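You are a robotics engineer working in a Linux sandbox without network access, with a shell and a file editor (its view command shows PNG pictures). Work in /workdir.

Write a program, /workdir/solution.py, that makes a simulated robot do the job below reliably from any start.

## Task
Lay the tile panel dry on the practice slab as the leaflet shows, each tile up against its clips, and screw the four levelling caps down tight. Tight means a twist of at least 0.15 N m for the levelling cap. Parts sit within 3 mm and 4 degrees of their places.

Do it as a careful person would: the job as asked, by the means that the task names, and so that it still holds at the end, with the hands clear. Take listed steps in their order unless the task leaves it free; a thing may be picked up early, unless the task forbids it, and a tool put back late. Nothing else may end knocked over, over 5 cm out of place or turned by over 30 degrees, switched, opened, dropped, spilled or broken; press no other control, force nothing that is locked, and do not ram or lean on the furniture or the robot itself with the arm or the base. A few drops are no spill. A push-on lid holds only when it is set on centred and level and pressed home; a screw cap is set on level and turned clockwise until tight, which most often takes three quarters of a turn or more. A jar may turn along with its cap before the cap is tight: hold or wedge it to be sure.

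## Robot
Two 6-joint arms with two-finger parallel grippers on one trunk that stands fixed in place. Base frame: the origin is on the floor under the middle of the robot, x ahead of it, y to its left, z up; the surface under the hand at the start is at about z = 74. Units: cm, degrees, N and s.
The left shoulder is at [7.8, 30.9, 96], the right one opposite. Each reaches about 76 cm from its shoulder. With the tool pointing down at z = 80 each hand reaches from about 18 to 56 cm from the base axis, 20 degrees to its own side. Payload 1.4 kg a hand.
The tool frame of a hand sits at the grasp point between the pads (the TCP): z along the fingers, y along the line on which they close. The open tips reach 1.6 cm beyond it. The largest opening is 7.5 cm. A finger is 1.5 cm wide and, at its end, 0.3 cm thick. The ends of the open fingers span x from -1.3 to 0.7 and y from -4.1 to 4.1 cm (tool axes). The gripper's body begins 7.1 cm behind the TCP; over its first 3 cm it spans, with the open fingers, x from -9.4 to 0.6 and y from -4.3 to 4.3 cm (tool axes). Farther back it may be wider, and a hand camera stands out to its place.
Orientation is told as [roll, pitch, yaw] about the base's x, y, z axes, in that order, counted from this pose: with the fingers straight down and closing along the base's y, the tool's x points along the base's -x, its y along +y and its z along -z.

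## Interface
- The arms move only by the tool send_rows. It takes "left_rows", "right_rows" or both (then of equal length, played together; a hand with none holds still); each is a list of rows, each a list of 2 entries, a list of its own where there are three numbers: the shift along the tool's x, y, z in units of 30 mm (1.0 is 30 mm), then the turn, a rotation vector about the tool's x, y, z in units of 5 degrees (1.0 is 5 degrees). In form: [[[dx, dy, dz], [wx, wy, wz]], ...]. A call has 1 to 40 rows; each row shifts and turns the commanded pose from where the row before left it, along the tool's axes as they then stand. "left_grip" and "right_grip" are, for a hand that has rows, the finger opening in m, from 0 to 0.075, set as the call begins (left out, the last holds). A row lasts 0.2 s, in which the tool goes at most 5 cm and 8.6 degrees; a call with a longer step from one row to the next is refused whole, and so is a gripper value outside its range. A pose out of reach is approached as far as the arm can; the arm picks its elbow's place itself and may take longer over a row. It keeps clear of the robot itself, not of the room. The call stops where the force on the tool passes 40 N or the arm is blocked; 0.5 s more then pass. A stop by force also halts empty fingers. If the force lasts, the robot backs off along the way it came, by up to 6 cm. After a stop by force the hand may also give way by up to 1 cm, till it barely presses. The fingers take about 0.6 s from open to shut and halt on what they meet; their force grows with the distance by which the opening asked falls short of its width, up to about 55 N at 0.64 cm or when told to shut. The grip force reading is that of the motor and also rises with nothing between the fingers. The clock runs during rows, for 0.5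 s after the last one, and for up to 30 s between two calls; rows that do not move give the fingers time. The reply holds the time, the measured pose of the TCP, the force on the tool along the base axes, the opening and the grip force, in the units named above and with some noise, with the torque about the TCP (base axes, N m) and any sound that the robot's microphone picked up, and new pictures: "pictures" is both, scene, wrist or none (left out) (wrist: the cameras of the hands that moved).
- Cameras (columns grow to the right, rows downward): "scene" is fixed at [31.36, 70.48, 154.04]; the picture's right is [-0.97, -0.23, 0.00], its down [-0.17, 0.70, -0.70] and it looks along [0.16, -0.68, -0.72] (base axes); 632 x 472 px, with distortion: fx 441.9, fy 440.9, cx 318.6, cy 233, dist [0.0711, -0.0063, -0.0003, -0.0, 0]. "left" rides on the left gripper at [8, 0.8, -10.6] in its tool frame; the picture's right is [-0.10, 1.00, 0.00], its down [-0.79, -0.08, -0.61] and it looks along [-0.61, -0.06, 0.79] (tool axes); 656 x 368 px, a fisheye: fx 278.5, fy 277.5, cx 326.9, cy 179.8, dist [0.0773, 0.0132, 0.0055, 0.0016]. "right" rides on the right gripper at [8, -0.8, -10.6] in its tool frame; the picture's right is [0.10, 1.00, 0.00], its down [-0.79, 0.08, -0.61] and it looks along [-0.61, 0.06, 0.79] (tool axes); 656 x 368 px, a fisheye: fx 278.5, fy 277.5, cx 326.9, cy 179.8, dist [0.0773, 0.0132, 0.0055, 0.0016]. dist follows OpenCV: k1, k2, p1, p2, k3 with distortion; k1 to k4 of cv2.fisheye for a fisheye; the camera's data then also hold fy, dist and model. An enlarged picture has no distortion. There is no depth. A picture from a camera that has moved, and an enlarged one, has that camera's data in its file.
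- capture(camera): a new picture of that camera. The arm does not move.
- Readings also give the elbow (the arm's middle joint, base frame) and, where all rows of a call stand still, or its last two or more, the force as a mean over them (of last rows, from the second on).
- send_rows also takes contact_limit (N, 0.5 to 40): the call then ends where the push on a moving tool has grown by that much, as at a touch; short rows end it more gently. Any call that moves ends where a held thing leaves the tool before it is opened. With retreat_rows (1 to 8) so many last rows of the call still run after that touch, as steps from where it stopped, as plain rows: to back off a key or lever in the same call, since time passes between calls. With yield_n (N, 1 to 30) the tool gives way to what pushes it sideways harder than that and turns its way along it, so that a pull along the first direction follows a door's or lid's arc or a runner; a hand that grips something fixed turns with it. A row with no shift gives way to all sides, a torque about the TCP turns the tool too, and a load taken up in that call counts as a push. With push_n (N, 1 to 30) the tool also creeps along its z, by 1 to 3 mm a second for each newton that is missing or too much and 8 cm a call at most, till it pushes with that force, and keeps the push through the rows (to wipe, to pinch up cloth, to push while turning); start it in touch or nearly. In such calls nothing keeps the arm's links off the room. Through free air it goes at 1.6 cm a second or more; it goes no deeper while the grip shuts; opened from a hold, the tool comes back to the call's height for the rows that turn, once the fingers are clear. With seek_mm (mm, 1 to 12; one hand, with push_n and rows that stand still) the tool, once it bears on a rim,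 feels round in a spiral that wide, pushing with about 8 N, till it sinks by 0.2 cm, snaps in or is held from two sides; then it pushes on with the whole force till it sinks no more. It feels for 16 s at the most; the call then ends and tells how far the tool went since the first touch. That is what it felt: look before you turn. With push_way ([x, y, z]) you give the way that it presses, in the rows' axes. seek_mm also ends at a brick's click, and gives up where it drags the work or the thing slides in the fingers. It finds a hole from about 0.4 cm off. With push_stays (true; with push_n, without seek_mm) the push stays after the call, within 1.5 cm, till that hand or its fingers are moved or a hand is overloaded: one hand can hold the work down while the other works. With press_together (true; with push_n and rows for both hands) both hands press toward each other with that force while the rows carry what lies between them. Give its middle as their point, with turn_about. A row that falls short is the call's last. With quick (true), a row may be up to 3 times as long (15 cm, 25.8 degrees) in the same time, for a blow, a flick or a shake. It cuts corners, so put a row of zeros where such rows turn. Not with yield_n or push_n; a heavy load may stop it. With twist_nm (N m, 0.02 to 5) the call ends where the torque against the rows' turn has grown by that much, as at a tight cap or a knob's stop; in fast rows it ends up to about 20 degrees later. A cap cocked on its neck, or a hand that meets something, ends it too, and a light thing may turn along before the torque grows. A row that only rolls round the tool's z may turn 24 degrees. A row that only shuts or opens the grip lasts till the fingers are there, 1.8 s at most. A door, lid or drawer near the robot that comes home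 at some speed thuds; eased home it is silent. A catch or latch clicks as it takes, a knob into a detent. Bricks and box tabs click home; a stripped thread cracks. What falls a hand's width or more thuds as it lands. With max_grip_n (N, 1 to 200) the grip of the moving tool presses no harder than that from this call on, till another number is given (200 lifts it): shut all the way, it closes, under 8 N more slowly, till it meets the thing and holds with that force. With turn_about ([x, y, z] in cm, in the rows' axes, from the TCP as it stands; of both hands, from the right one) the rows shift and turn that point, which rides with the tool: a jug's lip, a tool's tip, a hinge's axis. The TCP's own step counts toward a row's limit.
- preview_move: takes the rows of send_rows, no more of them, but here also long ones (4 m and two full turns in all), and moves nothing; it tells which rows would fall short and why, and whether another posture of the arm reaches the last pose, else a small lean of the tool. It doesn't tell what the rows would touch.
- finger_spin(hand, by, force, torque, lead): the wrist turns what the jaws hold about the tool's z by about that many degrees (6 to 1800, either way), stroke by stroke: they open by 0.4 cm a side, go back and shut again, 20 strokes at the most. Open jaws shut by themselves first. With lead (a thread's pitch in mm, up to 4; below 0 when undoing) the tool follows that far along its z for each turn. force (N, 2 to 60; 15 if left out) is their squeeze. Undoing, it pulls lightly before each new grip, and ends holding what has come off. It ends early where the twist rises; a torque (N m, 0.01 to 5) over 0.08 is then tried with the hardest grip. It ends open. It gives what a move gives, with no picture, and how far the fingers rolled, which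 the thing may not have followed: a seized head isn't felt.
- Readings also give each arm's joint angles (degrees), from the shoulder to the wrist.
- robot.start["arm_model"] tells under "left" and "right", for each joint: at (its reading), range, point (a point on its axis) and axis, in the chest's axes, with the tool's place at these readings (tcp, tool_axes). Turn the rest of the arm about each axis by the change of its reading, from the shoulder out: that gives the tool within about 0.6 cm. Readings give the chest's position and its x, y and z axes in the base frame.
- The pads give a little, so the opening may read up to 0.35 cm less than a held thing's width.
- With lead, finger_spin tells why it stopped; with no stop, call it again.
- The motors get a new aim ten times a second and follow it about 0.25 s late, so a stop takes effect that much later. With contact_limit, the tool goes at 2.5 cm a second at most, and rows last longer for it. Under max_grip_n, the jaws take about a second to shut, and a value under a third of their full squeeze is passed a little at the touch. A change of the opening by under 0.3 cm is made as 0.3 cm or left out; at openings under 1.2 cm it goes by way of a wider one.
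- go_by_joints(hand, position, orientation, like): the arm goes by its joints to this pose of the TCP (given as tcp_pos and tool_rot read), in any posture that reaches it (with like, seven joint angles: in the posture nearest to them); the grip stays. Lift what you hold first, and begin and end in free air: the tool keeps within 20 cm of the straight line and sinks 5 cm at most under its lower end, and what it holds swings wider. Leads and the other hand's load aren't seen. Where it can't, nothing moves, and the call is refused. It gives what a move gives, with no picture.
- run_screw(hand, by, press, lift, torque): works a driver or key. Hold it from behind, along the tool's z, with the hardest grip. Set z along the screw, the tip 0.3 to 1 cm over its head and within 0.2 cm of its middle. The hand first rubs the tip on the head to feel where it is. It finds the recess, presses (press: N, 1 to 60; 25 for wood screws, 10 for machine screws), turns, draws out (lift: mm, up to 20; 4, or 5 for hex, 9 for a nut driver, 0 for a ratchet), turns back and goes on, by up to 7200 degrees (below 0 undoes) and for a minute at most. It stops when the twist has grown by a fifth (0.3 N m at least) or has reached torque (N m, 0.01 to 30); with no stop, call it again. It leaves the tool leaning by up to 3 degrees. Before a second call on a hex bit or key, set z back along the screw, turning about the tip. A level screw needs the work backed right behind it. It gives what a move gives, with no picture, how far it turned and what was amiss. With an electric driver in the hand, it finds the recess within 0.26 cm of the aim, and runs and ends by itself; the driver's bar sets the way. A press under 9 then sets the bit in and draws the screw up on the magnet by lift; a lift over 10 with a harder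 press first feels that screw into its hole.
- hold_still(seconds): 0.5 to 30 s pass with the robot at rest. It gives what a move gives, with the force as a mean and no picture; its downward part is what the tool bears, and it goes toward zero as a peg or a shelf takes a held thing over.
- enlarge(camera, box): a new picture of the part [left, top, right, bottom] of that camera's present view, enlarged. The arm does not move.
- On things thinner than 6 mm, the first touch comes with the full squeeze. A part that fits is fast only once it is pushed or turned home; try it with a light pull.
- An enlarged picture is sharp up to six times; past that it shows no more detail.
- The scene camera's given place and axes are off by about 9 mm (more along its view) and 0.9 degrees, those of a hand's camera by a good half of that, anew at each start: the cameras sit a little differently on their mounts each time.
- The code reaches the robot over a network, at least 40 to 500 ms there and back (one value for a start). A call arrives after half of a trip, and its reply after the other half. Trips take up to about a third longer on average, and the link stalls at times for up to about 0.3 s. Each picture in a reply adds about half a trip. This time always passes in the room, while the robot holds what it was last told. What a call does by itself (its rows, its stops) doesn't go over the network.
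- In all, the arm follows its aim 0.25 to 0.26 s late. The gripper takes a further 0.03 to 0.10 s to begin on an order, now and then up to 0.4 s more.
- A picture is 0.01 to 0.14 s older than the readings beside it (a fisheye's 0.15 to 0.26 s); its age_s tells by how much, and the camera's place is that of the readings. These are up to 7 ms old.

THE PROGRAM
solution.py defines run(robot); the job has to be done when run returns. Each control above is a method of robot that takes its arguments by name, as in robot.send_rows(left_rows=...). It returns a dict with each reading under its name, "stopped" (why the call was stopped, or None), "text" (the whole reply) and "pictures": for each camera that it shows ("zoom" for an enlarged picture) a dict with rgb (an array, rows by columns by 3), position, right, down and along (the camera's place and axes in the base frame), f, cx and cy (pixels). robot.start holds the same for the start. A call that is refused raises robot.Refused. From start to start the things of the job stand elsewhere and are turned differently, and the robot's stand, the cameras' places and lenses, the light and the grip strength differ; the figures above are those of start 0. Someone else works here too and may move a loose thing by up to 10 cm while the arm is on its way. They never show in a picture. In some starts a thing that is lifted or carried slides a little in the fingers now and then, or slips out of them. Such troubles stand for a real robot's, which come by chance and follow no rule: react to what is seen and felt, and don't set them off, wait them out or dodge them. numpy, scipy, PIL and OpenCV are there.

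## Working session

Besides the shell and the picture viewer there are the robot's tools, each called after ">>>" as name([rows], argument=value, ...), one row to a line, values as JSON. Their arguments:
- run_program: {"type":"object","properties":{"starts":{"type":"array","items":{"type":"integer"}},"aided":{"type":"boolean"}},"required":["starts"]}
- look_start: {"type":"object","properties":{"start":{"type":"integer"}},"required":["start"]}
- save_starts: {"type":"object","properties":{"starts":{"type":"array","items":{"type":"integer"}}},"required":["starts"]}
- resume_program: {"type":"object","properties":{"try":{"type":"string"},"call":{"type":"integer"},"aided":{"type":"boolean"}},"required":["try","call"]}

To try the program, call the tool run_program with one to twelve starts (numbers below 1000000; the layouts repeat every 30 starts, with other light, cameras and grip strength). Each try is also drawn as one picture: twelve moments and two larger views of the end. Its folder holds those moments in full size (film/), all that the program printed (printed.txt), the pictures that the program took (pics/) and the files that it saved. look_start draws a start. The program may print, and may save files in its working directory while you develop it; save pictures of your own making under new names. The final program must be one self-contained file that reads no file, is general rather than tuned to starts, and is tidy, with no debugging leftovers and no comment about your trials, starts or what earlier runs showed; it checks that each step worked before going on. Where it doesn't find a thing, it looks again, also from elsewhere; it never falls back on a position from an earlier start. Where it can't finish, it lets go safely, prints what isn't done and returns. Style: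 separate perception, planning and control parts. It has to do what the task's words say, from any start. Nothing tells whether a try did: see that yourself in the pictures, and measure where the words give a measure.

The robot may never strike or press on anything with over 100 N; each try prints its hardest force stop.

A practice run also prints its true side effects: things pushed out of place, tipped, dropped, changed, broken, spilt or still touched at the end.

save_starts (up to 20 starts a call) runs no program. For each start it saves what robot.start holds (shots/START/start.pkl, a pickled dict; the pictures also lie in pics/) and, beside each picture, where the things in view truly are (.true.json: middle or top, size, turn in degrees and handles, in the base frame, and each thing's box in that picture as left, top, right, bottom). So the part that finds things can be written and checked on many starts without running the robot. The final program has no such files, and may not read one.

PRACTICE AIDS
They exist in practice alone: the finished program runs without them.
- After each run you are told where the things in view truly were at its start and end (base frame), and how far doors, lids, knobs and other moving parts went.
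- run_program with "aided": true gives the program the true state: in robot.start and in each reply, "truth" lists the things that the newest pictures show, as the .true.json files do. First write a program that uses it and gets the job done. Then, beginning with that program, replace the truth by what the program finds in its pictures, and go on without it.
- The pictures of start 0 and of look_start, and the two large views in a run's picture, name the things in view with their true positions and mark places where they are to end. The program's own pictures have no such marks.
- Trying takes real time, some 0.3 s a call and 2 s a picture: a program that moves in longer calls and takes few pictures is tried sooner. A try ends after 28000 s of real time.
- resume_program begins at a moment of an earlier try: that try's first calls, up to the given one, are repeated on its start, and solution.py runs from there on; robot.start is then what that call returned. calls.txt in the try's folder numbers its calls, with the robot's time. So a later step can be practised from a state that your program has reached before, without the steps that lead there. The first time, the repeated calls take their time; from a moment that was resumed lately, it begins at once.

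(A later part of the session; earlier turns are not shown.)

View /workdir/dev/view/a.png

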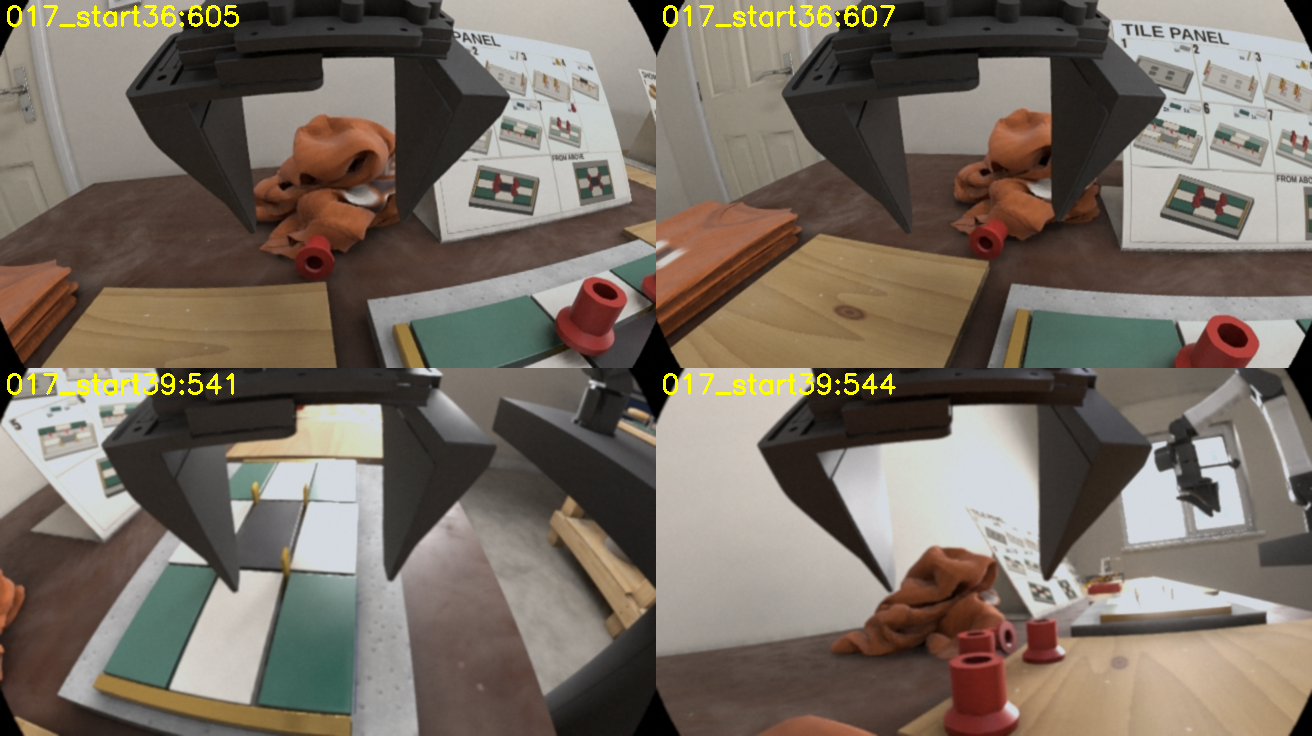

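```bash
cd /workdir/dev; wc -l src/*; cat mk.sh; cat src/90_job.py
```

```text
    13 src/00_head.py
   204 src/10_geometry.py
   149 src/20_things.py
   280 src/30_vision.py
   145 src/40_arm_model.py
   138 src/50_search.py
   312 src/55_scene.py
   125 src/60_room.py
   211 src/62_grips.py
   204 src/64_routes.py
    92 src/66_pushes.py
   272 src/70_arm.py
   132 src/80_skills.py
   270 src/82_hands.py
   195 src/90_job.py
  2742 total
#!/bin/bash
# mk.sh [experiment.py] : builds solution.py with recorder; "final" builds the clean one
cd /workdir/dev
if [ "$1" = final ]; then cat src/*.py | grep -v '# DEV$' > ../solution.py
else cat src/*.py $1 rec.py > ../solution.py; fi
python3 -m py_compile ../solution.py && wc -l ../solution.py


# =============================================================================
# The job
# =============================================================================

MOST_TRIES, MOST_ROUNDS = 16, 4
PUSH_OPENING, HIGHEST_TIGHT_CAP = 6.8, 0.65


class Job:
    """Works through the leaflet's steps, and goes back to whatever is found out of its place."""

    def __init__(self, robot):
        self.hands = Hands(robot)
        self.scene, self.steps = self.hands.scene, leaflet_steps()
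        self.places = [place for step in self.steps for place in step]
        self.caps = sorted(self.steps[-1], key=lambda cap: cap.pose[0, 3])

    def attempt(self, action, *arguments, times=1):
        """Carries out an action; where the robot stops it, the hands are lifted clear before the next time."""
        for _ in range(times):
            try:
                return action(*arguments)
            except Stopped as stop:
                print(f"#{REC.n} STOPPED in {action.__name__}:", stop)  # DEV
                self.hands.recover()
        return None

    def get_ready(self, arm):
        if not self.hands.find_slab(arm):
            return False
        self.hands.calibrate(arm)
        self.hands.survey(arm)
        return True

    def loose(self, kind):
        """The loose parts of a kind; if one of them lies on the slab, that one."""
        parts = [part for part in self.scene.parts if part.kind is kind and not part.placed]
        return [part for part in parts if over_slab(part.centre)] or parts

    def route_to(self, place):
        parts = [self.hands.held] if self.hands.held else self.loose(place.kind)
        return best_route(self.hands.arms, parts, self.scene, place) if parts else None

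    def next_place(self):
        """The open place of the earliest step; of several, the one that is begun or else the hardest to serve."""
        for step in self.steps:
            places = [place for place in step if place.part is None]
            if places:
                begun = [place for place in places if place.tries]
                return begun[0] if begun else max(places, key=lambda place: getattr(self.route_to(place), "cost", 0))
        return None

    def find_missing(self):
        while self.scene.missing:
            part = self.scene.missing[-1]
            print(f"#{REC.n} looking for", part.kind.name, part.centre)  # DEV
            self.hands.search_round(np.array([*part.centre[:2], 0.0]), part.kind)
            self.scene.missing.pop()

    def carry(self, route):
        """Takes a part along one leg of a route. Gives the put, or None if that has not worked."""
        hands = self.hands
        if hands.held is None:
            pick = hands.approach(route)
            if pick is None:
                print(f"#{REC.n} {route.place.name}: no pick after the approach", route.part in self.scene.parts)  # DEV
                return None
            print(f"#{REC.n} {route.place.name}: {pick.arm.hand} {desc(pick.tool)} cost {route.cost:.1f} lean {lean_of(route.part.pose):.0f}")  # DEV
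            if not hands.take(route.part, pick):
                return None
            hands.measure_grip(pick.arm)
        return hands.set_down(route, hands.busy[0])

    def push_home(self, place, part, sits):
        """Pushes a tile up to its clips if there is a gap. Gives whether it was pushed.
        Tight caps are loosened for that only if the tile does not sit."""
        gap, clamps = place.gap(part), [cap for cap in self.caps if cap.tight and cap.borders(place)]
        if gap < LARGEST_GAP or (sits and clamps):
            return False
        for cap in clamps:
            self.loosen(cap)
        point = place.pose[:3, 3] + place.outward * (2.5 + gap) - Y_AXIS * np.sign(place.pose[1, 3])
        push = plan_push(self.hands.arms, Terrain(self.scene.parts), point, -place.outward, PUSH_OPENING, (0.3, 0.95))
        print(f"  #{REC.n} push {gap:.2f}", push and (push.arm.hand, desc(push.tool), round(push.cost, 1)))  # DEV
        if push is not None:
            self.hands.push(push, gap)
            part.pose = place.pose
        return push is not None

    def confirm(self, place, part, from_here=False):
        """Checks that a part sits in its place, and pushes it there if that is all it lacks."""
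        sits = self.hands.inspect(place, part, from_here)
        for _ in range(2):
            if sits is None or not self.push_home(place, part, sits):
                break
            sits = self.hands.inspect(place, part, True)
        place.part, part.placed = part if sits else None, bool(sits)
        place.rejections += not sits
        if not sits: print(f"#{REC.n} NOT SEATED", place.name, sits)  # DEV
        if sits is None:
            self.scene.lose(part)

    def serve(self, place):
        """One try at a place."""
        self.find_missing()
        route = self.route_to(place)
        if route is None:
            print(f"#{REC.n} no part for", place.name)  # DEV
            if not self.hands.search_round(place.pose[:3, 3], place.kind):
                place.tries += MOST_TRIES // 3
            return
        part, free_hand = route.part, self.hands.held is None
        stuck = free_hand and route.pick() is None
        if stuck: print(f"#{REC.n} no pick for", place.name, part.centre, lean_of(part.pose))  # DEV
        if free_hand and (place.admits(part) or stuck and norm(place.error(part)[:3]) < 2):
            self.confirm(place, part)
        elif stuck:
            self.scene.lose(part)
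        elif (put := self.carry(route)) is not None and put.is_final:
            self.confirm(place, part, True)

    def review(self, places):
        """Checks that parts still sit in their places. Clips that tiles lie on can't be seen."""
        covered = [place for place in places if place.kind is CLIP
                   and any(other.part and other.kind.sort == "tile" and other.borders(place) for other in self.places)]
        for place in sorted(places, key=lambda place: place.pose[1, 3] * -self.hands.busy[0].side):
            if place.part is not None and place not in covered:
                print(f"#{REC.n} review", place.name)  # DEV
                self.attempt(self.confirm, place, place.part, times=3)

    def lay(self):
        """Fills the open places. Gives whether it has filled them all."""
        while (place := self.next_place()) is not None and place.tries < MOST_TRIES:
            REC.checkpoint(self)  # DEV
            place.tries += 1
            self.attempt(self.serve, place)
            if place.part is None and place.tries % 4 == 0 and self.hands.held is None:
                self.review([other for other in self.places if other.borders(place)])
        return place is None

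    def stroke_for(self, cap):
        return plan_stroke(self.hands.arms, self.scene.parts, cap.pose[:3, 3])

    def loosen(self, cap):
        if (stroke := self.stroke_for(cap)) is not None:
            print(f"#{REC.n} loosen", cap.name)  # DEV
            cap.tight = False
            self.hands.unscrew(stroke, cap.part)

    def tighten(self, cap):
        """Screws a cap tight and checks that it is down on the tiles; one that has jammed higher up is freed."""
        if (stroke := self.stroke_for(cap)) is None:
            return
        print(f"#{REC.n} tighten {cap.name}: {stroke.arm.hand} {stroke.angle} {desc(stroke.tool)} cost {stroke.cost:.1f} h {stroke.height_of(cap.part):.2f}")  # DEV
        tight = self.attempt(self.hands.screw, stroke, cap.part)
        self.confirm(cap, cap.part, True)
        if tight and cap.part is not None:
            cap.tight = True
            if stroke.height_of(cap.part) > HIGHEST_TIGHT_CAP:
                self.loosen(cap)

    def undone(self):
        return [place.name + (" is not tight" if place.part else " is not in place") for place in self.places
                if place.part is None or (place.kind is CAP and not place.tight)]

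    def work(self):
        """Setting the caps on may jolt the outer tiles and tightening may drag them, so each is followed by a review."""
        for _ in range(MOST_ROUNDS):
            if not self.undone() or not self.lay():
                break
            REC.checkpoint(self)  # DEV
            self.review([place for place in self.places if place.outward is not None])
            for cap in self.caps * 3:
                if not cap.tight and all(place.part for place in self.places):
                    REC.checkpoint(self)  # DEV
                    self.attempt(self.tighten, cap)
            REC.checkpoint(self)  # DEV
            self.review([place for place in self.places if place.kind is not CAP])

    def finish(self):
        if self.hands.held is not None:
            self.attempt(self.hands.let_go)
        for arm in list(self.hands.busy):
            self.attempt(self.hands.park, arm, times=3)
        undone = self.undone()
        print("Not done: " + "; ".join(undone) + "." if undone else "The panel is laid and its caps are tight.")


def run(robot):
    job = Job(robot)
    if all(job.attempt(job.get_ready, arm, times=3) for arm in job.hands.arms):
        job.work()
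    job.finish()
```

```bash
cd /workdir/dev; cat src/82_hands.py
```

```text
# =============================================================================
# Control: taking a part, setting it down, pushing it, turning a cap
# =============================================================================

GRIP_FORCE = {"tile": 45, "trim": 50, "clip": 30, "cap": 25}
WEIGHT = {"tile": 1.1, "trim": 0.4, "clip": 0.03, "cap": 0.1}
DOWN_FORCE, SLIDE_FORCE, PUSH_FORCE, SCREW_FORCE = 1.2, 0.8, 1.0, 1.0
SCREW_SQUEEZE, SNUG_TWIST, TIGHT_TWIST = 55, 0.08, 0.21
RUNNING_SPEED, TIGHTENING_SPEED, TIGHTENING_ANGLE = 1.9, 0.19, 24


class Hands(Lookout):
    """What the hands do with the parts."""

    def approach(self, route):
        """Brings a hand over a part and looks at it from there. Gives the pick, if the part is there beyond doubt."""
        part, pick = route.part, route.pick()
        for _ in range(3):
            if pick is None:
                break
            begun = pick
            self.travel(pick.arm, pick_hover(pick.tool), WIDEST_OPENING if pick.opening < 4 else pick.opening)
            self.scene.update(self.look(pick.arm, apply(part.pose, part.kind.shape.corners)))
            print(f"   #{REC.n} hover credit {part.credit:.2f}", part.centre, part in self.scene.parts)  # DEV
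            if part not in self.scene.parts or part.credit < 0.58 - 0.04 * len(self.scene.letdowns_at(part)):
                self.scene.note_letdown(part, pick.arm.hand, pick.tool)
                self.scene.lose(part)
                break
            pick = route.renew(begun)
            if pick and pick.arm is begun.arm and np.all(np.abs(twist_between(begun.tool, pick.tool)) < (1.5, 1.5, 1.5, 10, 10, 10)):
                return pick
        return None

    @staticmethod
    def _close_in(arm, tool):
        """Repeats the end of a move while the arm has stuck short of it. Gives whether it has got there."""
        for _ in range(2):
            if np.all(np.abs(twist_between(tool, arm.tool)[:3]) < (0.3, 0.3, 0.18)):
                break
            arm.glide([tool], 0.3)
        print("   at", _, twist_between(tool, arm.tool))  # DEV
        return norm(twist_between(tool, arm.tool)[:3]) < 0.7

    def holds(self, arm, grip):
        return 0.08 < arm.opening and -0.45 < arm.opening - grip.width < 0.6

    def take(self, part, pick):
        """Takes a part from its hover. Gives whether the hand holds it; till it does, the try counts as a letdown."""
        arm = pick.arm
        self.scene.note_letdown(part, arm.hand, pick.tool)
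        arm.glide([backed_off(pick.tool, 3.2), backed_off(pick.tool, 1.0), pick.tool], (1.0, 0.9, 0.5), pick.opening)
        arrived = self._close_in(arm, pick.tool)
        if arrived:
            arm.grip(0.0, max_grip_n=GRIP_FORCE[part.kind.sort])
        print("   width", arm.opening, pick.grip.width)  # DEV
        if arrived and self.holds(arm, pick.grip):
            self.scene.letdowns.pop()
            self.held, self.grip = part, grip_made(part, pick, arm.tool, arm.opening)
            self.taken = self.grip
            arm.load = WEIGHT[part.kind.sort], apply(inverse(self.grip.tool), part.kind.shape.centre)
        else:
            arm.grip(pick.opening)
        arm.glide([backed_off(arm.tool, 3.0)], 0.8)
        return self.held is not None

    def measure_grip(self, arm):
        """Looks how the part sits in the hand. Gives by how far its corners differ from what was thought."""
        part, corners = self.held, self.held.kind.shape.corners
        look = self.look(arm, apply(arm.tool @ inverse(self.grip.tool), corners))
        if not self.holds(arm, self.grip):
            raise Stopped("the part has slipped out")
        thought = part.pose = look.tool @ inverse(self.grip.tool)
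        found, slid = find_in_hand(part.kind, look.tool @ inverse(self.taken.tool), look, self.scene.others(part))
        if found is not None:
            part.pose, self.grip = found, Grip(inverse(found) @ look.tool, self.grip.width)
            self.taken = self.grip if slid else self.taken
        print(f"   #{REC.n} grip", found is not None, "SLID" * slid, twist_between(inverse(look.tool) @ thought, inverse(self.grip.tool)), look.anchored)  # DEV
        REC.note(tag="grip", kind=part.kind.name, pose=part.pose, guess=thought)  # DEV
        return np.linalg.norm(apply(part.pose, corners) - apply(thought, corners), axis=1).max()

    def bring(self, route, arm, aside):
        """Carries the held part to over where it is to be set down. Gives the put, if there is one."""
        for _ in range(3):
            put = route.put(arm, self.grip, aside)
            if put is None:
                break
            self.travel(arm, put.poses[0] @ self.grip.tool)
            if self.measure_grip(arm) < 0.6:
                break
        return put

    def descend(self, arm, put):
        """Lowers the held part in stages till it touches down. Gives False if it comes to rest too high."""
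        touch, height = put.poses[1], put.way.height
        corners = self.held.kind.shape.corners
        print("   hover", twist_between(put.poses[0], self.held.pose))  # DEV
        for level in np.linspace(height, -0.2, 2 + int(height / 1.3))[1:]:
            arm.glide([shifted(touch, UP * level) @ self.grip.tool], 0.4)
            rise = (apply(arm.tool @ inverse(self.grip.tool), corners) - apply(touch, corners))[:, 2].max() - max(level, 0)
            print(f"   level {level:.1f} rise {rise:.2f}", twist_between(shifted(touch, UP * max(level, 0)), arm.tool @ inverse(self.grip.tool)))  # DEV
            if rise > (1.0 if not put.is_final else 0.6 if level > 0 else 0.48):
                return False
        return True

    def slide(self, arm, stage, goal):
        """Pushes the held part down and up against its guides. Gives False if it has run well past them."""
        point = apply(inverse(goal @ self.grip.tool), stage.point)
        aim, force = shifted(goal, 0.12 * stage.push - 0.1 * UP), SLIDE_FORCE * stage.push - DOWN_FORCE * UP
        for _ in range(4):
            arm.glide([aim @ self.grip.tool], 0.2 if stage.push.any() else 1.2, press=(force, point))
            short = (stage.point - apply(arm.tool, point)) * stage.push
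            yaw = twist_between(goal @ self.grip.tool, arm.tool)[5]
            print("   slide", force, "miss", apply(arm.tool, point) - stage.point, twist_between(goal @ self.grip.tool, arm.tool)[3:])  # DEV
            if not stage.push.any() or short.min() < -0.5 or (short.max() < 0.08 and abs(yaw) < 0.9):
                break
            force = force + 0.7 * stage.push * (short > 0.08)
            aim = turned_about(aim, -UP * yaw * 0.8 * (abs(yaw) > 0.6), stage.point)
        return short.min() > -0.75

    def seat(self, arm, put):
        """Takes the held part along its way. Gives whether it is to be let go where it has got to."""
        stages = zip(put.way.stages[1:], put.poses[2:])
        if not self.descend(arm, put):
            return False
        if put.way.binds:
            with contextlib.suppress(Stopped):
                for stage, goal in stages:
                    self.slide(arm, stage, goal)
            return True
        if not all(self.slide(arm, stage, goal) for stage, goal in stages):
            return False
        if not put.is_final:
            return True
        self.measure_grip(arm)
        print("   seen", twist_between(put.poses[-1], self.held.pose))  # DEV
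        guided = np.abs(put.way.stages[-1].push) + UP
        return (np.abs(twist_between(put.poses[-1], self.held.pose)[:3]) * guided).max() < 0.42

    def set_down(self, route, arm):
        """Carries the held part on and lets go of it; if it won't go into its place, on a spare spot.
        Gives the put, or None if the part is still held."""
        for aside in False, False, False, True, True:
            put = self.bring(route, arm, aside)
            if put is None:
                continue
            print(f"  #{REC.n} put", put.is_final, desc(put.poses[-1] @ self.grip.tool), round(put.cost, 1), put.way.stages[-1].push)  # DEV
            if self.seat(arm, put):
                self.release(arm, put.way.rest)
                return put
            arm.relax()
            arm.glide([shifted(arm.tool, UP * put.way.height)], 0.5)
        return None

    def release(self, arm, rest):
        """Lets go of the held part, which should come to rest at that pose, and backs off."""
        part, grip = self.held, self.grip
        self.held = self.grip = arm.load = None
        part.pose, part.spread = rest, spread_of(0.15, 1.5)
        terrain = Terrain(self.scene.others(part))
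        gap = min((RELEASE_GAP, 0.4, 0.7), key=lambda gap: terrain.crowding(arm.tool[None], grip.width, grip.opening(gap))[0] - gap)
        self._withdraw(arm, grip.opening(gap))

    @staticmethod
    def _withdraw(arm, opening):
        arm.relax()
        arm.grip(opening)
        arm.glide([backed_off(arm.tool, 1.5), backed_off(arm.tool, 5.0)], (0.5, 1.2))
        arm.grip(WIDEST_OPENING)

    def let_go(self):
        """Sets the held part down on whatever lies under it."""
        arm, part = self.busy[0], self.held
        hanging = arm.tool @ inverse(self.grip.tool)
        drop = Terrain(self.scene.others(part)).gaps(hanging[None], part.kind.shape.skin[0], (0.0,))[0][0]
        with contextlib.suppress(Stopped):
            arm.glide([shifted(arm.tool, -UP * drop)], 0.5)
        self.release(arm, arm.tool @ inverse(self.grip.tool))

    def push(self, push, distance):
        """Pushes a part over that distance, up to its stop."""
        arm = push.arm
        start, end = (shifted(push.tool, push.direction * way) for way in (-PUSH_RUN_UP, distance + 0.1))
        self.travel(arm, shifted(start, UP * 2.5), push.opening)
        self.look(arm)
        arm.glide([start], 0.5)
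        if self._close_in(arm, start):
            arm.glide([push.tool], 0.25)
            for strength in PUSH_FORCE * np.array([1.0, 1.8, 2.6]):
                arm.glide([end], 0.2, press=(push.direction * strength, UP * FINGER_TIP))
                print("   pushed", strength, twist_between(end, arm.tool))  # DEV
                if twist_between(arm.tool, end)[:3] @ push.direction < 0.2:
                    break
            arm.relax()
        back = shifted(arm.tool, -push.direction * 0.5)
        arm.glide([back, shifted(back, UP * 4.5)], (0.4, 1.2))
        arm.grip(WIDEST_OPENING)

    def _reach_round(self, stroke, angle, height):
        """Brings the open jaws round a cap."""
        self.travel(stroke.arm, backed_off(stroke.at(angle, height), 3.0), stroke.opening)
        self.look(stroke.arm)
        stroke.arm.glide([stroke.at(angle, height)], 0.7)

    @staticmethod
    def _turn(stroke, start, end, height, speed, twist):
        """Grips a cap anew at one angle of a stroke and turns it to another, or till it withstands a twist (N m).
        Gives how far it has turned, and whether it has met that twist."""
        arm, press = stroke.arm, (-UP * SCREW_FORCE, stroke.grip_point)
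        arm.glide(stroke.arc(stroke.angle_of(arm.tool), start, height), RUNNING_SPEED, stroke.opening, max_grip_n=SCREW_SQUEEZE)
        arm.cancel_drift(6)
        try:
            arm.glide(stroke.arc(start, end, height, THREAD_PITCH), speed, 0.0, press, max_grip_n=SCREW_SQUEEZE, twist_nm=twist)
        except Stopped as stop:
            print(f"   #{REC.n} h {height:.2f} twist {twist:.2f} met after {stroke.angle_of(arm.tool) - start:.1f}", str(stop)[:60])  # DEV
            if "torque" not in str(stop):
                raise
            return stroke.angle_of(arm.tool) - start, True
        print(f"   #{REC.n} h {height:.2f} twist {twist:.2f} Mz {arm.moment[2]:.2f} w {arm.opening}", twist_between(stroke.at(end, height - THREAD_PITCH * (end - start) / 360), arm.tool))  # DEV
        if abs(end - stroke.angle_of(arm.tool)) > 1.5:
            arm.relax()
        return end - start, False

    def _tighten(self, stroke, height):
        """Turns a cap slowly till it withstands the full twist from the outset. Gives False if it still runs freely."""
        start, free_turns = (stroke.angle - TIGHTENING_ANGLE) / 2, 0
        for _ in range(6):
            turned, met = self._turn(stroke, start, start + TIGHTENING_ANGLE, height, TIGHTENING_SPEED, TIGHT_TWIST)
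            free_turns += not met
            if (met and turned < 6) or free_turns == 2:
                break
        return met

    def screw(self, stroke, cap):
        """Runs a cap down till it is snug, and then tightens it. Gives whether it has got tight."""
        height, snug_twist, tight = stroke.height_of(cap), SNUG_TWIST, False
        self._reach_round(stroke, 0, height)
        for _ in range(math.ceil((height + 0.6) / THREAD_PITCH * 360 / stroke.angle) + 1):
            speed = RUNNING_SPEED if height > 0.3 else RUNNING_SPEED / 2
            turned, snug = self._turn(stroke, 0, stroke.angle, height, speed, snug_twist)
            height -= THREAD_PITCH * turned / 360
            cap.pose = flat_pose(stroke.foot + UP * max(height, 0.0))
            if snug:
                snug_twist = min(1.3 * snug_twist, 0.15)
                if tight := self._tighten(stroke, height):
                    break
        self._withdraw(stroke.arm, stroke.opening)
        return tight

    def unscrew(self, stroke, cap):
        """Loosens a cap by one stroke."""
        height = stroke.height_of(cap)
        self._reach_round(stroke, stroke.angle, height)
        self._turn(stroke, stroke.angle, 0, height, RUNNING_SPEED, 4 * TIGHT_TWIST)
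        self._withdraw(stroke.arm, stroke.opening)

    def recover(self):
        """After a stop: notes whether the held part has slipped out, and lifts the hands clear."""
        for arm in self.busy:
            with contextlib.suppress(Stopped):
                arm.relax()
            if self.held is not None and not self.holds(arm, self.grip):
                self.held.pose = arm.tool @ inverse(self.grip.tool)
                self.scene.lose(self.held)
                self.held = self.grip = arm.load = None
            with contextlib.suppress(Stopped):
                if self.held is None:
                    arm.grip(arm.opening + 0.6)
                arm.glide([backed_off(arm.tool, 3.0)], 0.8)
```

```bash
cd /workdir/dev; cat src/70_arm.py src/80_skills.py
```

```text
# =============================================================================
# Control: moving a soft arm whose joints stick
# =============================================================================

ROW_SHIFT, ROW_TURN, MOST_ROWS = 30.0 / 10, 5.0, 40
OUT_OF_REACH = "out of reach"
JOINT_STIFFNESS = np.array([0.7, 1.4, 1.4, 0.11, 0.11, 0.11])


def read_pose(reply, hand):
    rotation = Rotation.from_euler("xyz", reply[hand + "_tool_rot"], degrees=True).as_matrix()
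    return pose(reply[hand + "_tcp_pos"], rotation @ FINGERS_DOWN)


def eased(count):
    """Shares of a way for that many rows, starting and ending gently."""
    speeds = np.minimum(np.minimum(np.arange(1, count + 1), np.arange(count, 0, -1)), 3)
    return np.cumsum(speeds) / speeds.sum()


class Stopped(Exception):
    """The robot has ended a move by itself: the hand met something, or lost what it held."""


class Lag:
    """By how many degrees each joint trails its command, learnt by a Kalman filter for each.

    The terms are a middle, the friction against either way, the growth of both with the lever of
    the hand's weight, and the sag under a load."""

    USUAL = [(0.03, -0.13, -0.38, 0.08, -0.03, 0.03), (0.35, 1.47, 0.9, 0.75, 0.7, 0.63),
             (0.0, -0.1, 0.0, 0.0, 0.35, 0.0), (0.0, 0.28, 0.0, 0.15, 0.0, 0.0), (1.0,) * 6]
    SIGMAS = [(0.1, 0.12, 0.22, 0.15, 0.07, 0.1), (0.05, 0.07, 0.1, 0.1, 0.05, 0.06),
              (0.0, 0.1, 0.25, 0.2, 0.15, 0.0), (0.0, 0.05, 0.2, 0.1, 0.05, 0.0), (0.35,) * 6]
    SCATTER = np.array([0.12, 0.22, 0.33, 0.26, 0.13, 0.14])

    def __init__(self):
        self.weights = np.array(self.USUAL).T
        self.spread = np.array([np.diag(sigmas ** 2) for sigmas in np.array(self.SIGMAS).T])

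    @staticmethod
    def terms(directions, levers, sag):
        return np.stack([np.ones(6), directions, levers / 10, directions * levers / 10, sag], 1)

    def lead(self, *state):
        return (self.weights * self.terms(*state)).sum(axis=1)

    def learn(self, trails, directions, levers, sag):
        terms = self.terms(directions, levers, sag)
        misfits = trails - (self.weights * terms).sum(axis=1)
        for j in np.flatnonzero(directions):
            shared = self.spread[j] @ terms[j]
            expected = terms[j] @ shared + self.SCATTER[j] ** 2
            gain = shared / max(expected, misfits[j] ** 2 / 6)
            self.weights[j] += gain * misfits[j]
            self.spread[j] -= np.outer(gain, shared)


class Arm:
    """One arm. It leads its commands by the joints' lag, and by what they give under a force.

    load is the weight in the hand and its point in the tool frame; bend is the part of the
    command that makes the tool press on something. The command is reckoned from the rows sent,
    and drifts; reckoned counts the calls since it was last set outright."""

    def __init__(self, robot, hand):
        self.robot, self.hand, self.side = robot, hand, 1 if hand == "left" else -1
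        start = robot.start
        self.linkage = Linkage(self.side, start["chest position"])
        self.eye = Eye(self.linkage, start["pictures"][hand], read_pose(start, hand))
        self.calibration, self.lag = self.eye.calibration, Lag()
        self.load, self.bend, self.came, self.reckoned = None, np.zeros(6), np.zeros(6), 0
        self.aim = read_pose(start, hand)
        self.joints, self.slack = self.linkage.joints(self.aim), np.zeros(6)
        self._take(start)
        self.goal = self.posture

    @property
    def tool(self):
        return self.calibration.tool(self.joints, self.slack)

    @property
    def posture(self):
        """The joints' readings without their play."""
        return self.joints - self.calibration.play * self.slack

    @property
    def command(self):
        return self.linkage.joints(self.aim)

    def _take(self, reply):
        """Takes up the readings of a reply; the joints and the tool's pose refine each other."""
        coarse = np.delete(reply[self.hand + "_joint angles"], 2)
        weights = 1 / np.array([0.006] * 3 + [0.03] * 3)
        slope = derivative(self.linkage.tool, coarse) * weights[:, None]
        misfit = twist_between(self.linkage.tool(coarse), read_pose(reply, self.hand)) * weights
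        joints = coarse + np.linalg.solve(slope.T @ slope + np.eye(6) / 0.03 ** 2, slope.T @ misfit)
        self.slack = np.clip(self.slack + (joints - self.joints) / self.calibration.play, -1, 1)
        self.calibration.travel(joints - self.joints)
        self.joints, self.opening = joints, reply[self.hand + "_grip_width"]
        self.force, self.moment = np.array(reply[self.hand + "_contact_force"]), np.array(reply[self.hand + "_moment"])  # DEV
        return reply

    def give(self, posture, force, point):
        """By how much the joints give when the tool exerts a force (N) at a point of its own frame."""
        slope = derivative(lambda joints: self.calibration.tool(joints, 0.0) @ pose(point), posture)
        return slope[:3].T @ np.degrees(force) / 100 / JOINT_STIFFNESS

    def _burden(self, posture):
        """The levers of the hand's weight, and the sag under the load."""
        sag = np.zeros(6) if self.load is None else self.give(posture, UP * self.load[0], self.load[1])
        return self.linkage.levers(posture), sag

    def _rows(self, aims):
        rows = []
        for aim in aims:
            step = inverse(self.aim) @ aim
            shift, spin = step[:3, 3], turn_vector(step[:3, :3])
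            parts = max(1, math.ceil(norm(shift) / 4.9), math.ceil(norm(spin) / 8.5))
            for i in range(parts):
                along = turn(spin * i / parts).T @ shift / parts
                rows.append([(along / ROW_SHIFT).tolist(), (spin / parts / ROW_TURN).tolist()])
            self.aim = aim
        return rows

    def send(self, commands, opening=None, **options):
        """Plays joint commands as rows. Gives the last reply."""
        self.came, self.reckoned = np.zeros(6), self.reckoned + 1
        rows = self._rows([self.linkage.tool(np.clip(command, LOWEST_JOINTS + 0.5, HIGHEST_JOINTS - 0.5))
                           for command in commands])
        if opening is not None:
            options[self.hand + "_grip"] = min(max(opening, 0.0), WIDEST_OPENING) / 100
        for first in range(0, len(rows), MOST_ROWS):
            try:
                reply = self._take(self.robot.send_rows(**{self.hand + "_rows": rows[first:first + MOST_ROWS]}, **options))
                reason = reply["stopped"] or (OUT_OF_REACH in reply["text"] and OUT_OF_REACH)
            except self.robot.Refused as refusal:
                reason = f"refused: {refusal}"
            if reason:
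                self.take_aim()
                raise Stopped(reason)
        return reply

    def _at_ease(self):
        """The command with which the arm stays where it is and presses on nothing."""
        return self.joints + self.lag.lead(np.zeros(6), *self._burden(self.joints))

    def set_command(self, joints):
        """Sets the command outright, to joint angles near the present ones. Gives whether the robot took it."""
        aim = self.linkage.tool(joints)
        angles = Rotation.from_matrix(aim[:3, :3] @ FINGERS_DOWN).as_euler("xyz", degrees=True)
        before = self.tool  # DEV
        try:
            self._take(self.robot.go_by_joints(hand=self.hand, position=aim[:3, 3].tolist(), orientation=angles.tolist(),
                                               like=np.insert(self.joints, 2, 0.0).tolist()))
        except self.robot.Refused:
            print("   refused")  # DEV
            return False
        REC.note(tag="sync", hand=self.hand, calls=self.reckoned, jump=twist_between(before, self.tool))  # DEV
        self.aim, self.reckoned = aim, 0
        return True

    def take_aim(self):
        """Sets the command anew where the arm stands. The robot changes it by itself whenever either arm is stopped."""
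        joints = np.clip(self._at_ease(), LOWEST_JOINTS + 3, HIGHEST_JOINTS - 3)
        if not any(self.set_command(joints + lift * np.array([0, -1, 0.5, 0, 0, 0])) for lift in (0.0, 0.5, 1.5, 3.0)):
            self.aim, self.reckoned = self.linkage.tool(self.joints), math.inf
        self.goal, self.bend = self.posture, np.zeros(6)

    def cancel_drift(self, calls):
        if self.reckoned >= calls:
            self.set_command(self.command)

    def relax(self):
        """Takes the push out of the arm, so that it stays put when it is freed."""
        self.send([self._at_ease()])
        self.goal, self.bend = self.posture, np.zeros(6)

    def follow(self, postures, speeds, opening=None, press=None, **options):
        """Moves through the postures, to each at about so many cm a row. Gives the ways the joints last turned.

        press is a force and its point; it builds up on the way, and the arm then goes on from its
        last goal rather than from where it is, and so keeps its push. With a limit on their
        squeeze among the options, the jaws get to their opening before the arm sets out."""
        way = np.array([self.posture if press is None else self.goal, *postures])
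        bend = np.zeros(6) if press is None else self.give(way[-1], *press)
        tools = [self.linkage.tool(posture) for posture in way]
        steps = [twist_between(a, b) for a, b in zip(tools, tools[1:])]
        lengths = np.cumsum([0.0] + [max(norm(step[:3]) / speed, norm(step[3:]) / min(4 * speed, 7.5), 1e-6)
                                     for step, speed in zip(steps, np.broadcast_to(speeds, len(steps)))])
        count = math.ceil(max(lengths[-1] + min(lengths[-1], 2), np.abs(bend - self.bend).max() / 0.8))
        shares = np.r_[0, eased(count)]
        timed = np.stack([np.interp(shares * lengths[-1], lengths, angles) for angles in way.T], 1)
        commands, directions, run = self._led(timed)
        commands += self.bend + np.outer(shares, bend - self.bend)
        try:
            self.send([self.command, *commands] if "max_grip_n" in options else commands, opening, **options)
        except Stopped as stop:
            if str(stop) == OUT_OF_REACH and not options:
                self.linkage.barred.append(way[-1])
            raise
        self.goal, self.bend = way[-1], bend
        if press is None:
            self.slack = np.where(run > 1.5, directions, self.slack)
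        REC.note(tag="follow", hand=self.hand, q=self.joints, cmd=self.command, goal=self.goal, dirs=directions, run=run, bend=bend, slack=self.slack, load=self.load, press=press, tool=self.tool)  # DEV
        return directions * (run > 1.0)

    def _led(self, timed):
        """Commands that lead each joint along its timed angles. Small turns back are left out."""
        ahead, directions, run = self.command - self.bend - timed[0], np.zeros(6), np.zeros(6)
        commands, held, burden = [], timed[0].copy(), self._burden(timed[-1])
        for i, posture in enumerate(timed[1:], 1):
            coming = np.sign(timed[i:] - timed[i - 1:-1])
            same_way = np.cumprod(coming == coming[0], axis=0).sum(axis=0)
            stretch = timed[i - 1 + same_way, np.arange(6)] - held
            going = (np.abs(stretch) > 0.08) | (coming[0] == directions)
            going &= (posture - held) * coming[0] > 0
            run = np.where(going, np.where(coming[0] == directions, run, 0) + np.abs(posture - held), run)
            directions = np.where(going, coming[0], directions)
            ahead = np.where(going, self.lag.lead(directions, *burden) + self.calibration.play * directions, ahead)
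            if i == 1:
                commands.append(held + ahead)
            held = np.where(going, posture, held)
            commands.append(held + ahead)
        return np.array(commands), directions, run

    def travel(self, postures, speeds, opening=None):
        """Moves through free air, so that the lag can be learnt once the arm has come to rest.
        If it ends far off, the command is not what it was reckoned to be."""
        self.came = self.follow(postures, speeds, opening)
        if norm(twist_between(self.linkage.tool(self.posture), self.linkage.tool(self.goal))[:3]) > 1.0:
            print("   far off", twist_between(self.linkage.tool(self.posture), self.linkage.tool(self.goal)))  # DEV
            self.take_aim()
            self.follow(postures[-1:], 1.0)

    def glide(self, tools, speeds, opening=None, press=None, **options):
        """Moves the tool along straight lines through some poses."""
        postures, paces = [], []
        start = self.tool if press is None else self.calibration.tool(self.goal, 0.0)
        for a, b, speed in zip([start, *tools], tools, np.broadcast_to(speeds, len(tools))):
            twist = twist_between(a, b)
            count = 1 + int(max(norm(twist[:3]) / 1.5, norm(twist[3:]) / 5))
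            postures += [self.calibration.joints(moved(a, twist * (i + 1) / count)) for i in range(count)]
            paces += [speed] * count
        self.follow(postures, paces, opening, press, **options)

    def grip(self, opening, **options):
        self.send([self.command], opening, **options)

    def picture(self):
        """A picture from the hand's camera once the arm has come to rest."""
        came, pictures = self.came, self.send([self.command], pictures="wrist")["pictures"]
        REC.note(tag="lag", hand=self.hand, trail=self.command - self.joints, came=came, burden=self._burden(self.joints), lead=self.lag.lead(came, *self._burden(self.joints)), weights=self.lag.weights.copy())  # DEV
        self.lag.learn(self.command - self.joints, came, *self._burden(self.joints))
        return (pictures if self.hand in pictures else self.robot.capture(camera=self.hand)["pictures"])[self.hand]

    def look(self, closely=None):
        """Takes a picture and, if points are given, an enlarged one round them."""
        look = self.eye.look([self.picture()], self.joints, self.slack, self.opening)
        if closely is not None:
            self.enlarge(look, closely)
        return look

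    def enlarge(self, look, points):
        wide = look.views[0]
        pixels = wide.project(look.in_camera(points))
        half = np.clip(np.ptp(pixels, axis=0).max() / 2 + 12, 60, 150)
        middle = np.clip((pixels.min(axis=0) + pixels.max(axis=0)) / 2, half, wide.size - half)
        box = [int(v) for v in (*(middle - half), *(middle + half))]
        look.views.append(View(self.robot.enlarge(camera=self.hand, box=box)["pictures"]["zoom"], self.eye.grey))


# =============================================================================
# Control: looking about
# =============================================================================

PARKING = (28.0, 42.0, 96.0)
FIRST_VIEWS = [((36, 12, 97), -20, 10), ((34, 22, 104), -30, 25), ((36, 4, 102), 0, 20), ((40, 26, 98), -55, 10)]
SLAB_VIEWS = [(24, -30, 10, 0), (20, -85, 0, 12), (22, 45, 15, -10), (19, 0, 28, 0)]
BOARD_VIEWS = [(6, 26, 10), (6, 38, 10), (-13, 38, 0), (-13, 26, 0)]
CLOSE_VIEWS = [(-80, 0), (0, 0), (-45, 15), (40, 10)]


class Lookout:
    """Both arms, one at a time, and the scene that they keep in view. held is the part in the
    busy arm's hand and grip tells how it sits there; taken tells how it sat when it was taken, or last slid."""

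    def __init__(self, robot):
        self.arms = [Arm(robot, hand) for hand in ("left", "right")]
        self.scene = Scene()
        self.busy = list(self.arms)
        self.held = self.grip = self.taken = None

    def _move(self, arm, posture, opening=None):
        points = [finger_points(*sorted((round(arm.opening, 1), round(opening or arm.opening, 1)))), HAND_BODY]
        if self.held is not None:
            shape = self.held.kind.shape
            points.append(apply(inverse(self.grip.tool), np.r_[shape.corners, shape.points]))
        way = passage(arm.calibration, Terrain(self.scene.others(self.held)), arm.posture, posture, np.concatenate(points))
        arm.travel(way, [2.5] + [3.0 if self.held else 4.0] * (len(way) - 3) + [1.2, 1.2], opening)

    def park(self, arm):
        self._move(arm, arm.linkage.joints(pose(np.multiply(PARKING, (1, arm.side, 1)), tool_rotation(0))))
        self.busy.remove(arm)

    def use(self, arm):
        for other in [other for other in self.busy if other is not arm]:
            self.park(other)
        if arm not in self.busy:
            arm.take_aim()
        self.busy = [arm]

    def travel(self, arm, tool, opening=None):
        self.use(arm)
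        if self.held is None:
            arm.cancel_drift(20)
        self._move(arm, arm.calibration.joints(tool), opening)

    def look(self, arm, closely=None):
        """Takes pictures, and corrects the arm's calibration if the slab shows in them."""
        look = arm.look(closely)
        if self.held is not None:
            self.held.pose = look.tool @ inverse(self.grip.tool)
        before = look.tool  # DEV
        look.anchored = arm.eye.learn_from_slab(look, self.scene.parts)
        REC.note(tag="look", hand=arm.hand, eye=look.eye, tool=look.tool, pred=before, ok=look.anchored, fit=arm.eye.last and (arm.eye.last.agreement, arm.eye.last.seen), grey=arm.eye.grey, w=look.opening, nv=len(look.views), parts=[(p.kind.name, p.pose, p.placed) for p in self.scene.parts])  # DEV
        return look

    def view(self, arm, point, distance, yaw, tilt, roll=0.0, closely=None):
        """A look at a point, or None where the arm can't get one."""
        tool = viewpoint(arm.calibration, np.array(point, float), distance, yaw, tilt, roll)
        if tool is None:
            return None
        self.travel(arm, tool, WIDEST_OPENING)
        return self.look(arm, closely)

    def find_slab(self, arm):
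        self.use(arm)
        for position, yaw, tilt in FIRST_VIEWS:
            if arm.eye.knows_slab:
                break
            tool = pose(np.multiply(position, (1, arm.side, 1)), tool_rotation(yaw * arm.side, tilt))
            self._move(arm, arm.linkage.joints(tool), WIDEST_OPENING)
            arm.eye.find_slab(arm.picture(), arm.joints, arm.slack, arm.opening)
        return arm.eye.knows_slab

    def calibrate(self, arm):
        """Learns the arm's errors from looks at the slab and at its own fingers."""
        fingers_seen = 0
        for distance, yaw, tilt, roll in SLAB_VIEWS:
            look = self.view(arm, (0, 3 * arm.side, 0), distance, yaw * arm.side, tilt, roll * arm.side)
            if look is not None and fingers_seen < 2:
                arm.enlarge(look, apply(look.tool, [(0, 4.5, 1.5), (0, -4.5, -2)]))
                fingers_seen += arm.eye.learn_from_fingers(look)

    def survey(self, arm):
        for x, y, tilt in BOARD_VIEWS:
            look = self.view(arm, (x, y * arm.side, BOARD_Z), 30, 0, tilt)
            if look is not None:
                self.scene.update(look)

    def nearest_arm(self, point):
        """The arm whose shoulder is nearest to a point; the busy one is kept unless it is much farther."""
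        return min(self.arms, key=lambda arm: norm(apply(arm.calibration.base, arm.linkage.shoulder) - point)
                   - 8 * (arm in self.busy))

    def search_round(self, point, kind):
        """Looks for what is lacking of a kind: first round a point, then all over the bench.
        The longer that takes, the less sure a find has to be."""
        spots = [np.array((x, y, BOARD_Z)) for x in (-14, 0, 14) for y in range(-45, 46, 15)]
        spots.sort(key=lambda spot: norm(spot - point))
        for count, (spot, yaw) in enumerate([(point, 0), (point, 40), (point, -40)] + [(spot, 0) for spot in spots]):
            if kind not in self.scene.lacking(0.9 - 0.04 * count):
                break
            look = self.view(self.nearest_arm(spot), spot, 26, yaw, 10)
            if look is not None:
                self.scene.update(look, kind)
            print(f"   #{REC.n} search", [(p.centre.round(1).tolist(), round(p.credit, 2)) for p in self.scene.parts if p.kind is kind and not p.placed])  # DEV
        return kind not in self.scene.lacking()

    def inspect(self, place, part, from_here=False):
        """Looks at a part from one side after another till it is plain whether it sits in a place.
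        Gives None if it does not show; one that sat there before is taken to do so unless it is plainly gone."""
        guess, level, looks, credits = part.pose, place.levelled(part), [], []
        for yaw, tilt in [(None, None)] * from_here + CLOSE_VIEWS:
            corners = apply(part.pose, part.kind.shape.corners)
            arm = self.busy[0] if yaw is None else self.nearest_arm(part.centre)
            look = self.look(arm, corners) if yaw is None else self.view(
                arm, part.centre, 15 + part.kind.shape.radius / 2, yaw * arm.side, tilt, closely=corners)
            if look is None or not look.anchored:
                print(f"   #{REC.n} inspect", yaw, "no look" if look is None else "not anchored")  # DEV
                continue
            looks.append(look)
            credits = self.scene.refine(part, guess, level, looks)
            print(f"   #{REC.n} inspect", yaw, np.array(credits), place.error(part), "sd", np.sqrt(np.diag(part.spread)), place.admits(part), place.is_plain(part)); REC.note(tag="rest", kind=part.kind.name, pose=part.pose, place=place.pose)  # DEV
            harmless = place.admits(part) or place.gap(part) > LARGEST_GAP
            if sum(credits) > (1.0 if part.kind is TRIM else 0.75) and place.is_plain(part) and (harmless or len(credits) > 2):
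                break
        if credits:
            part.credit = max(credits)
            return place.admits(part)
        return True if part.placed and not any(self.scene.is_gone(part, look) for look in looks) else None
```

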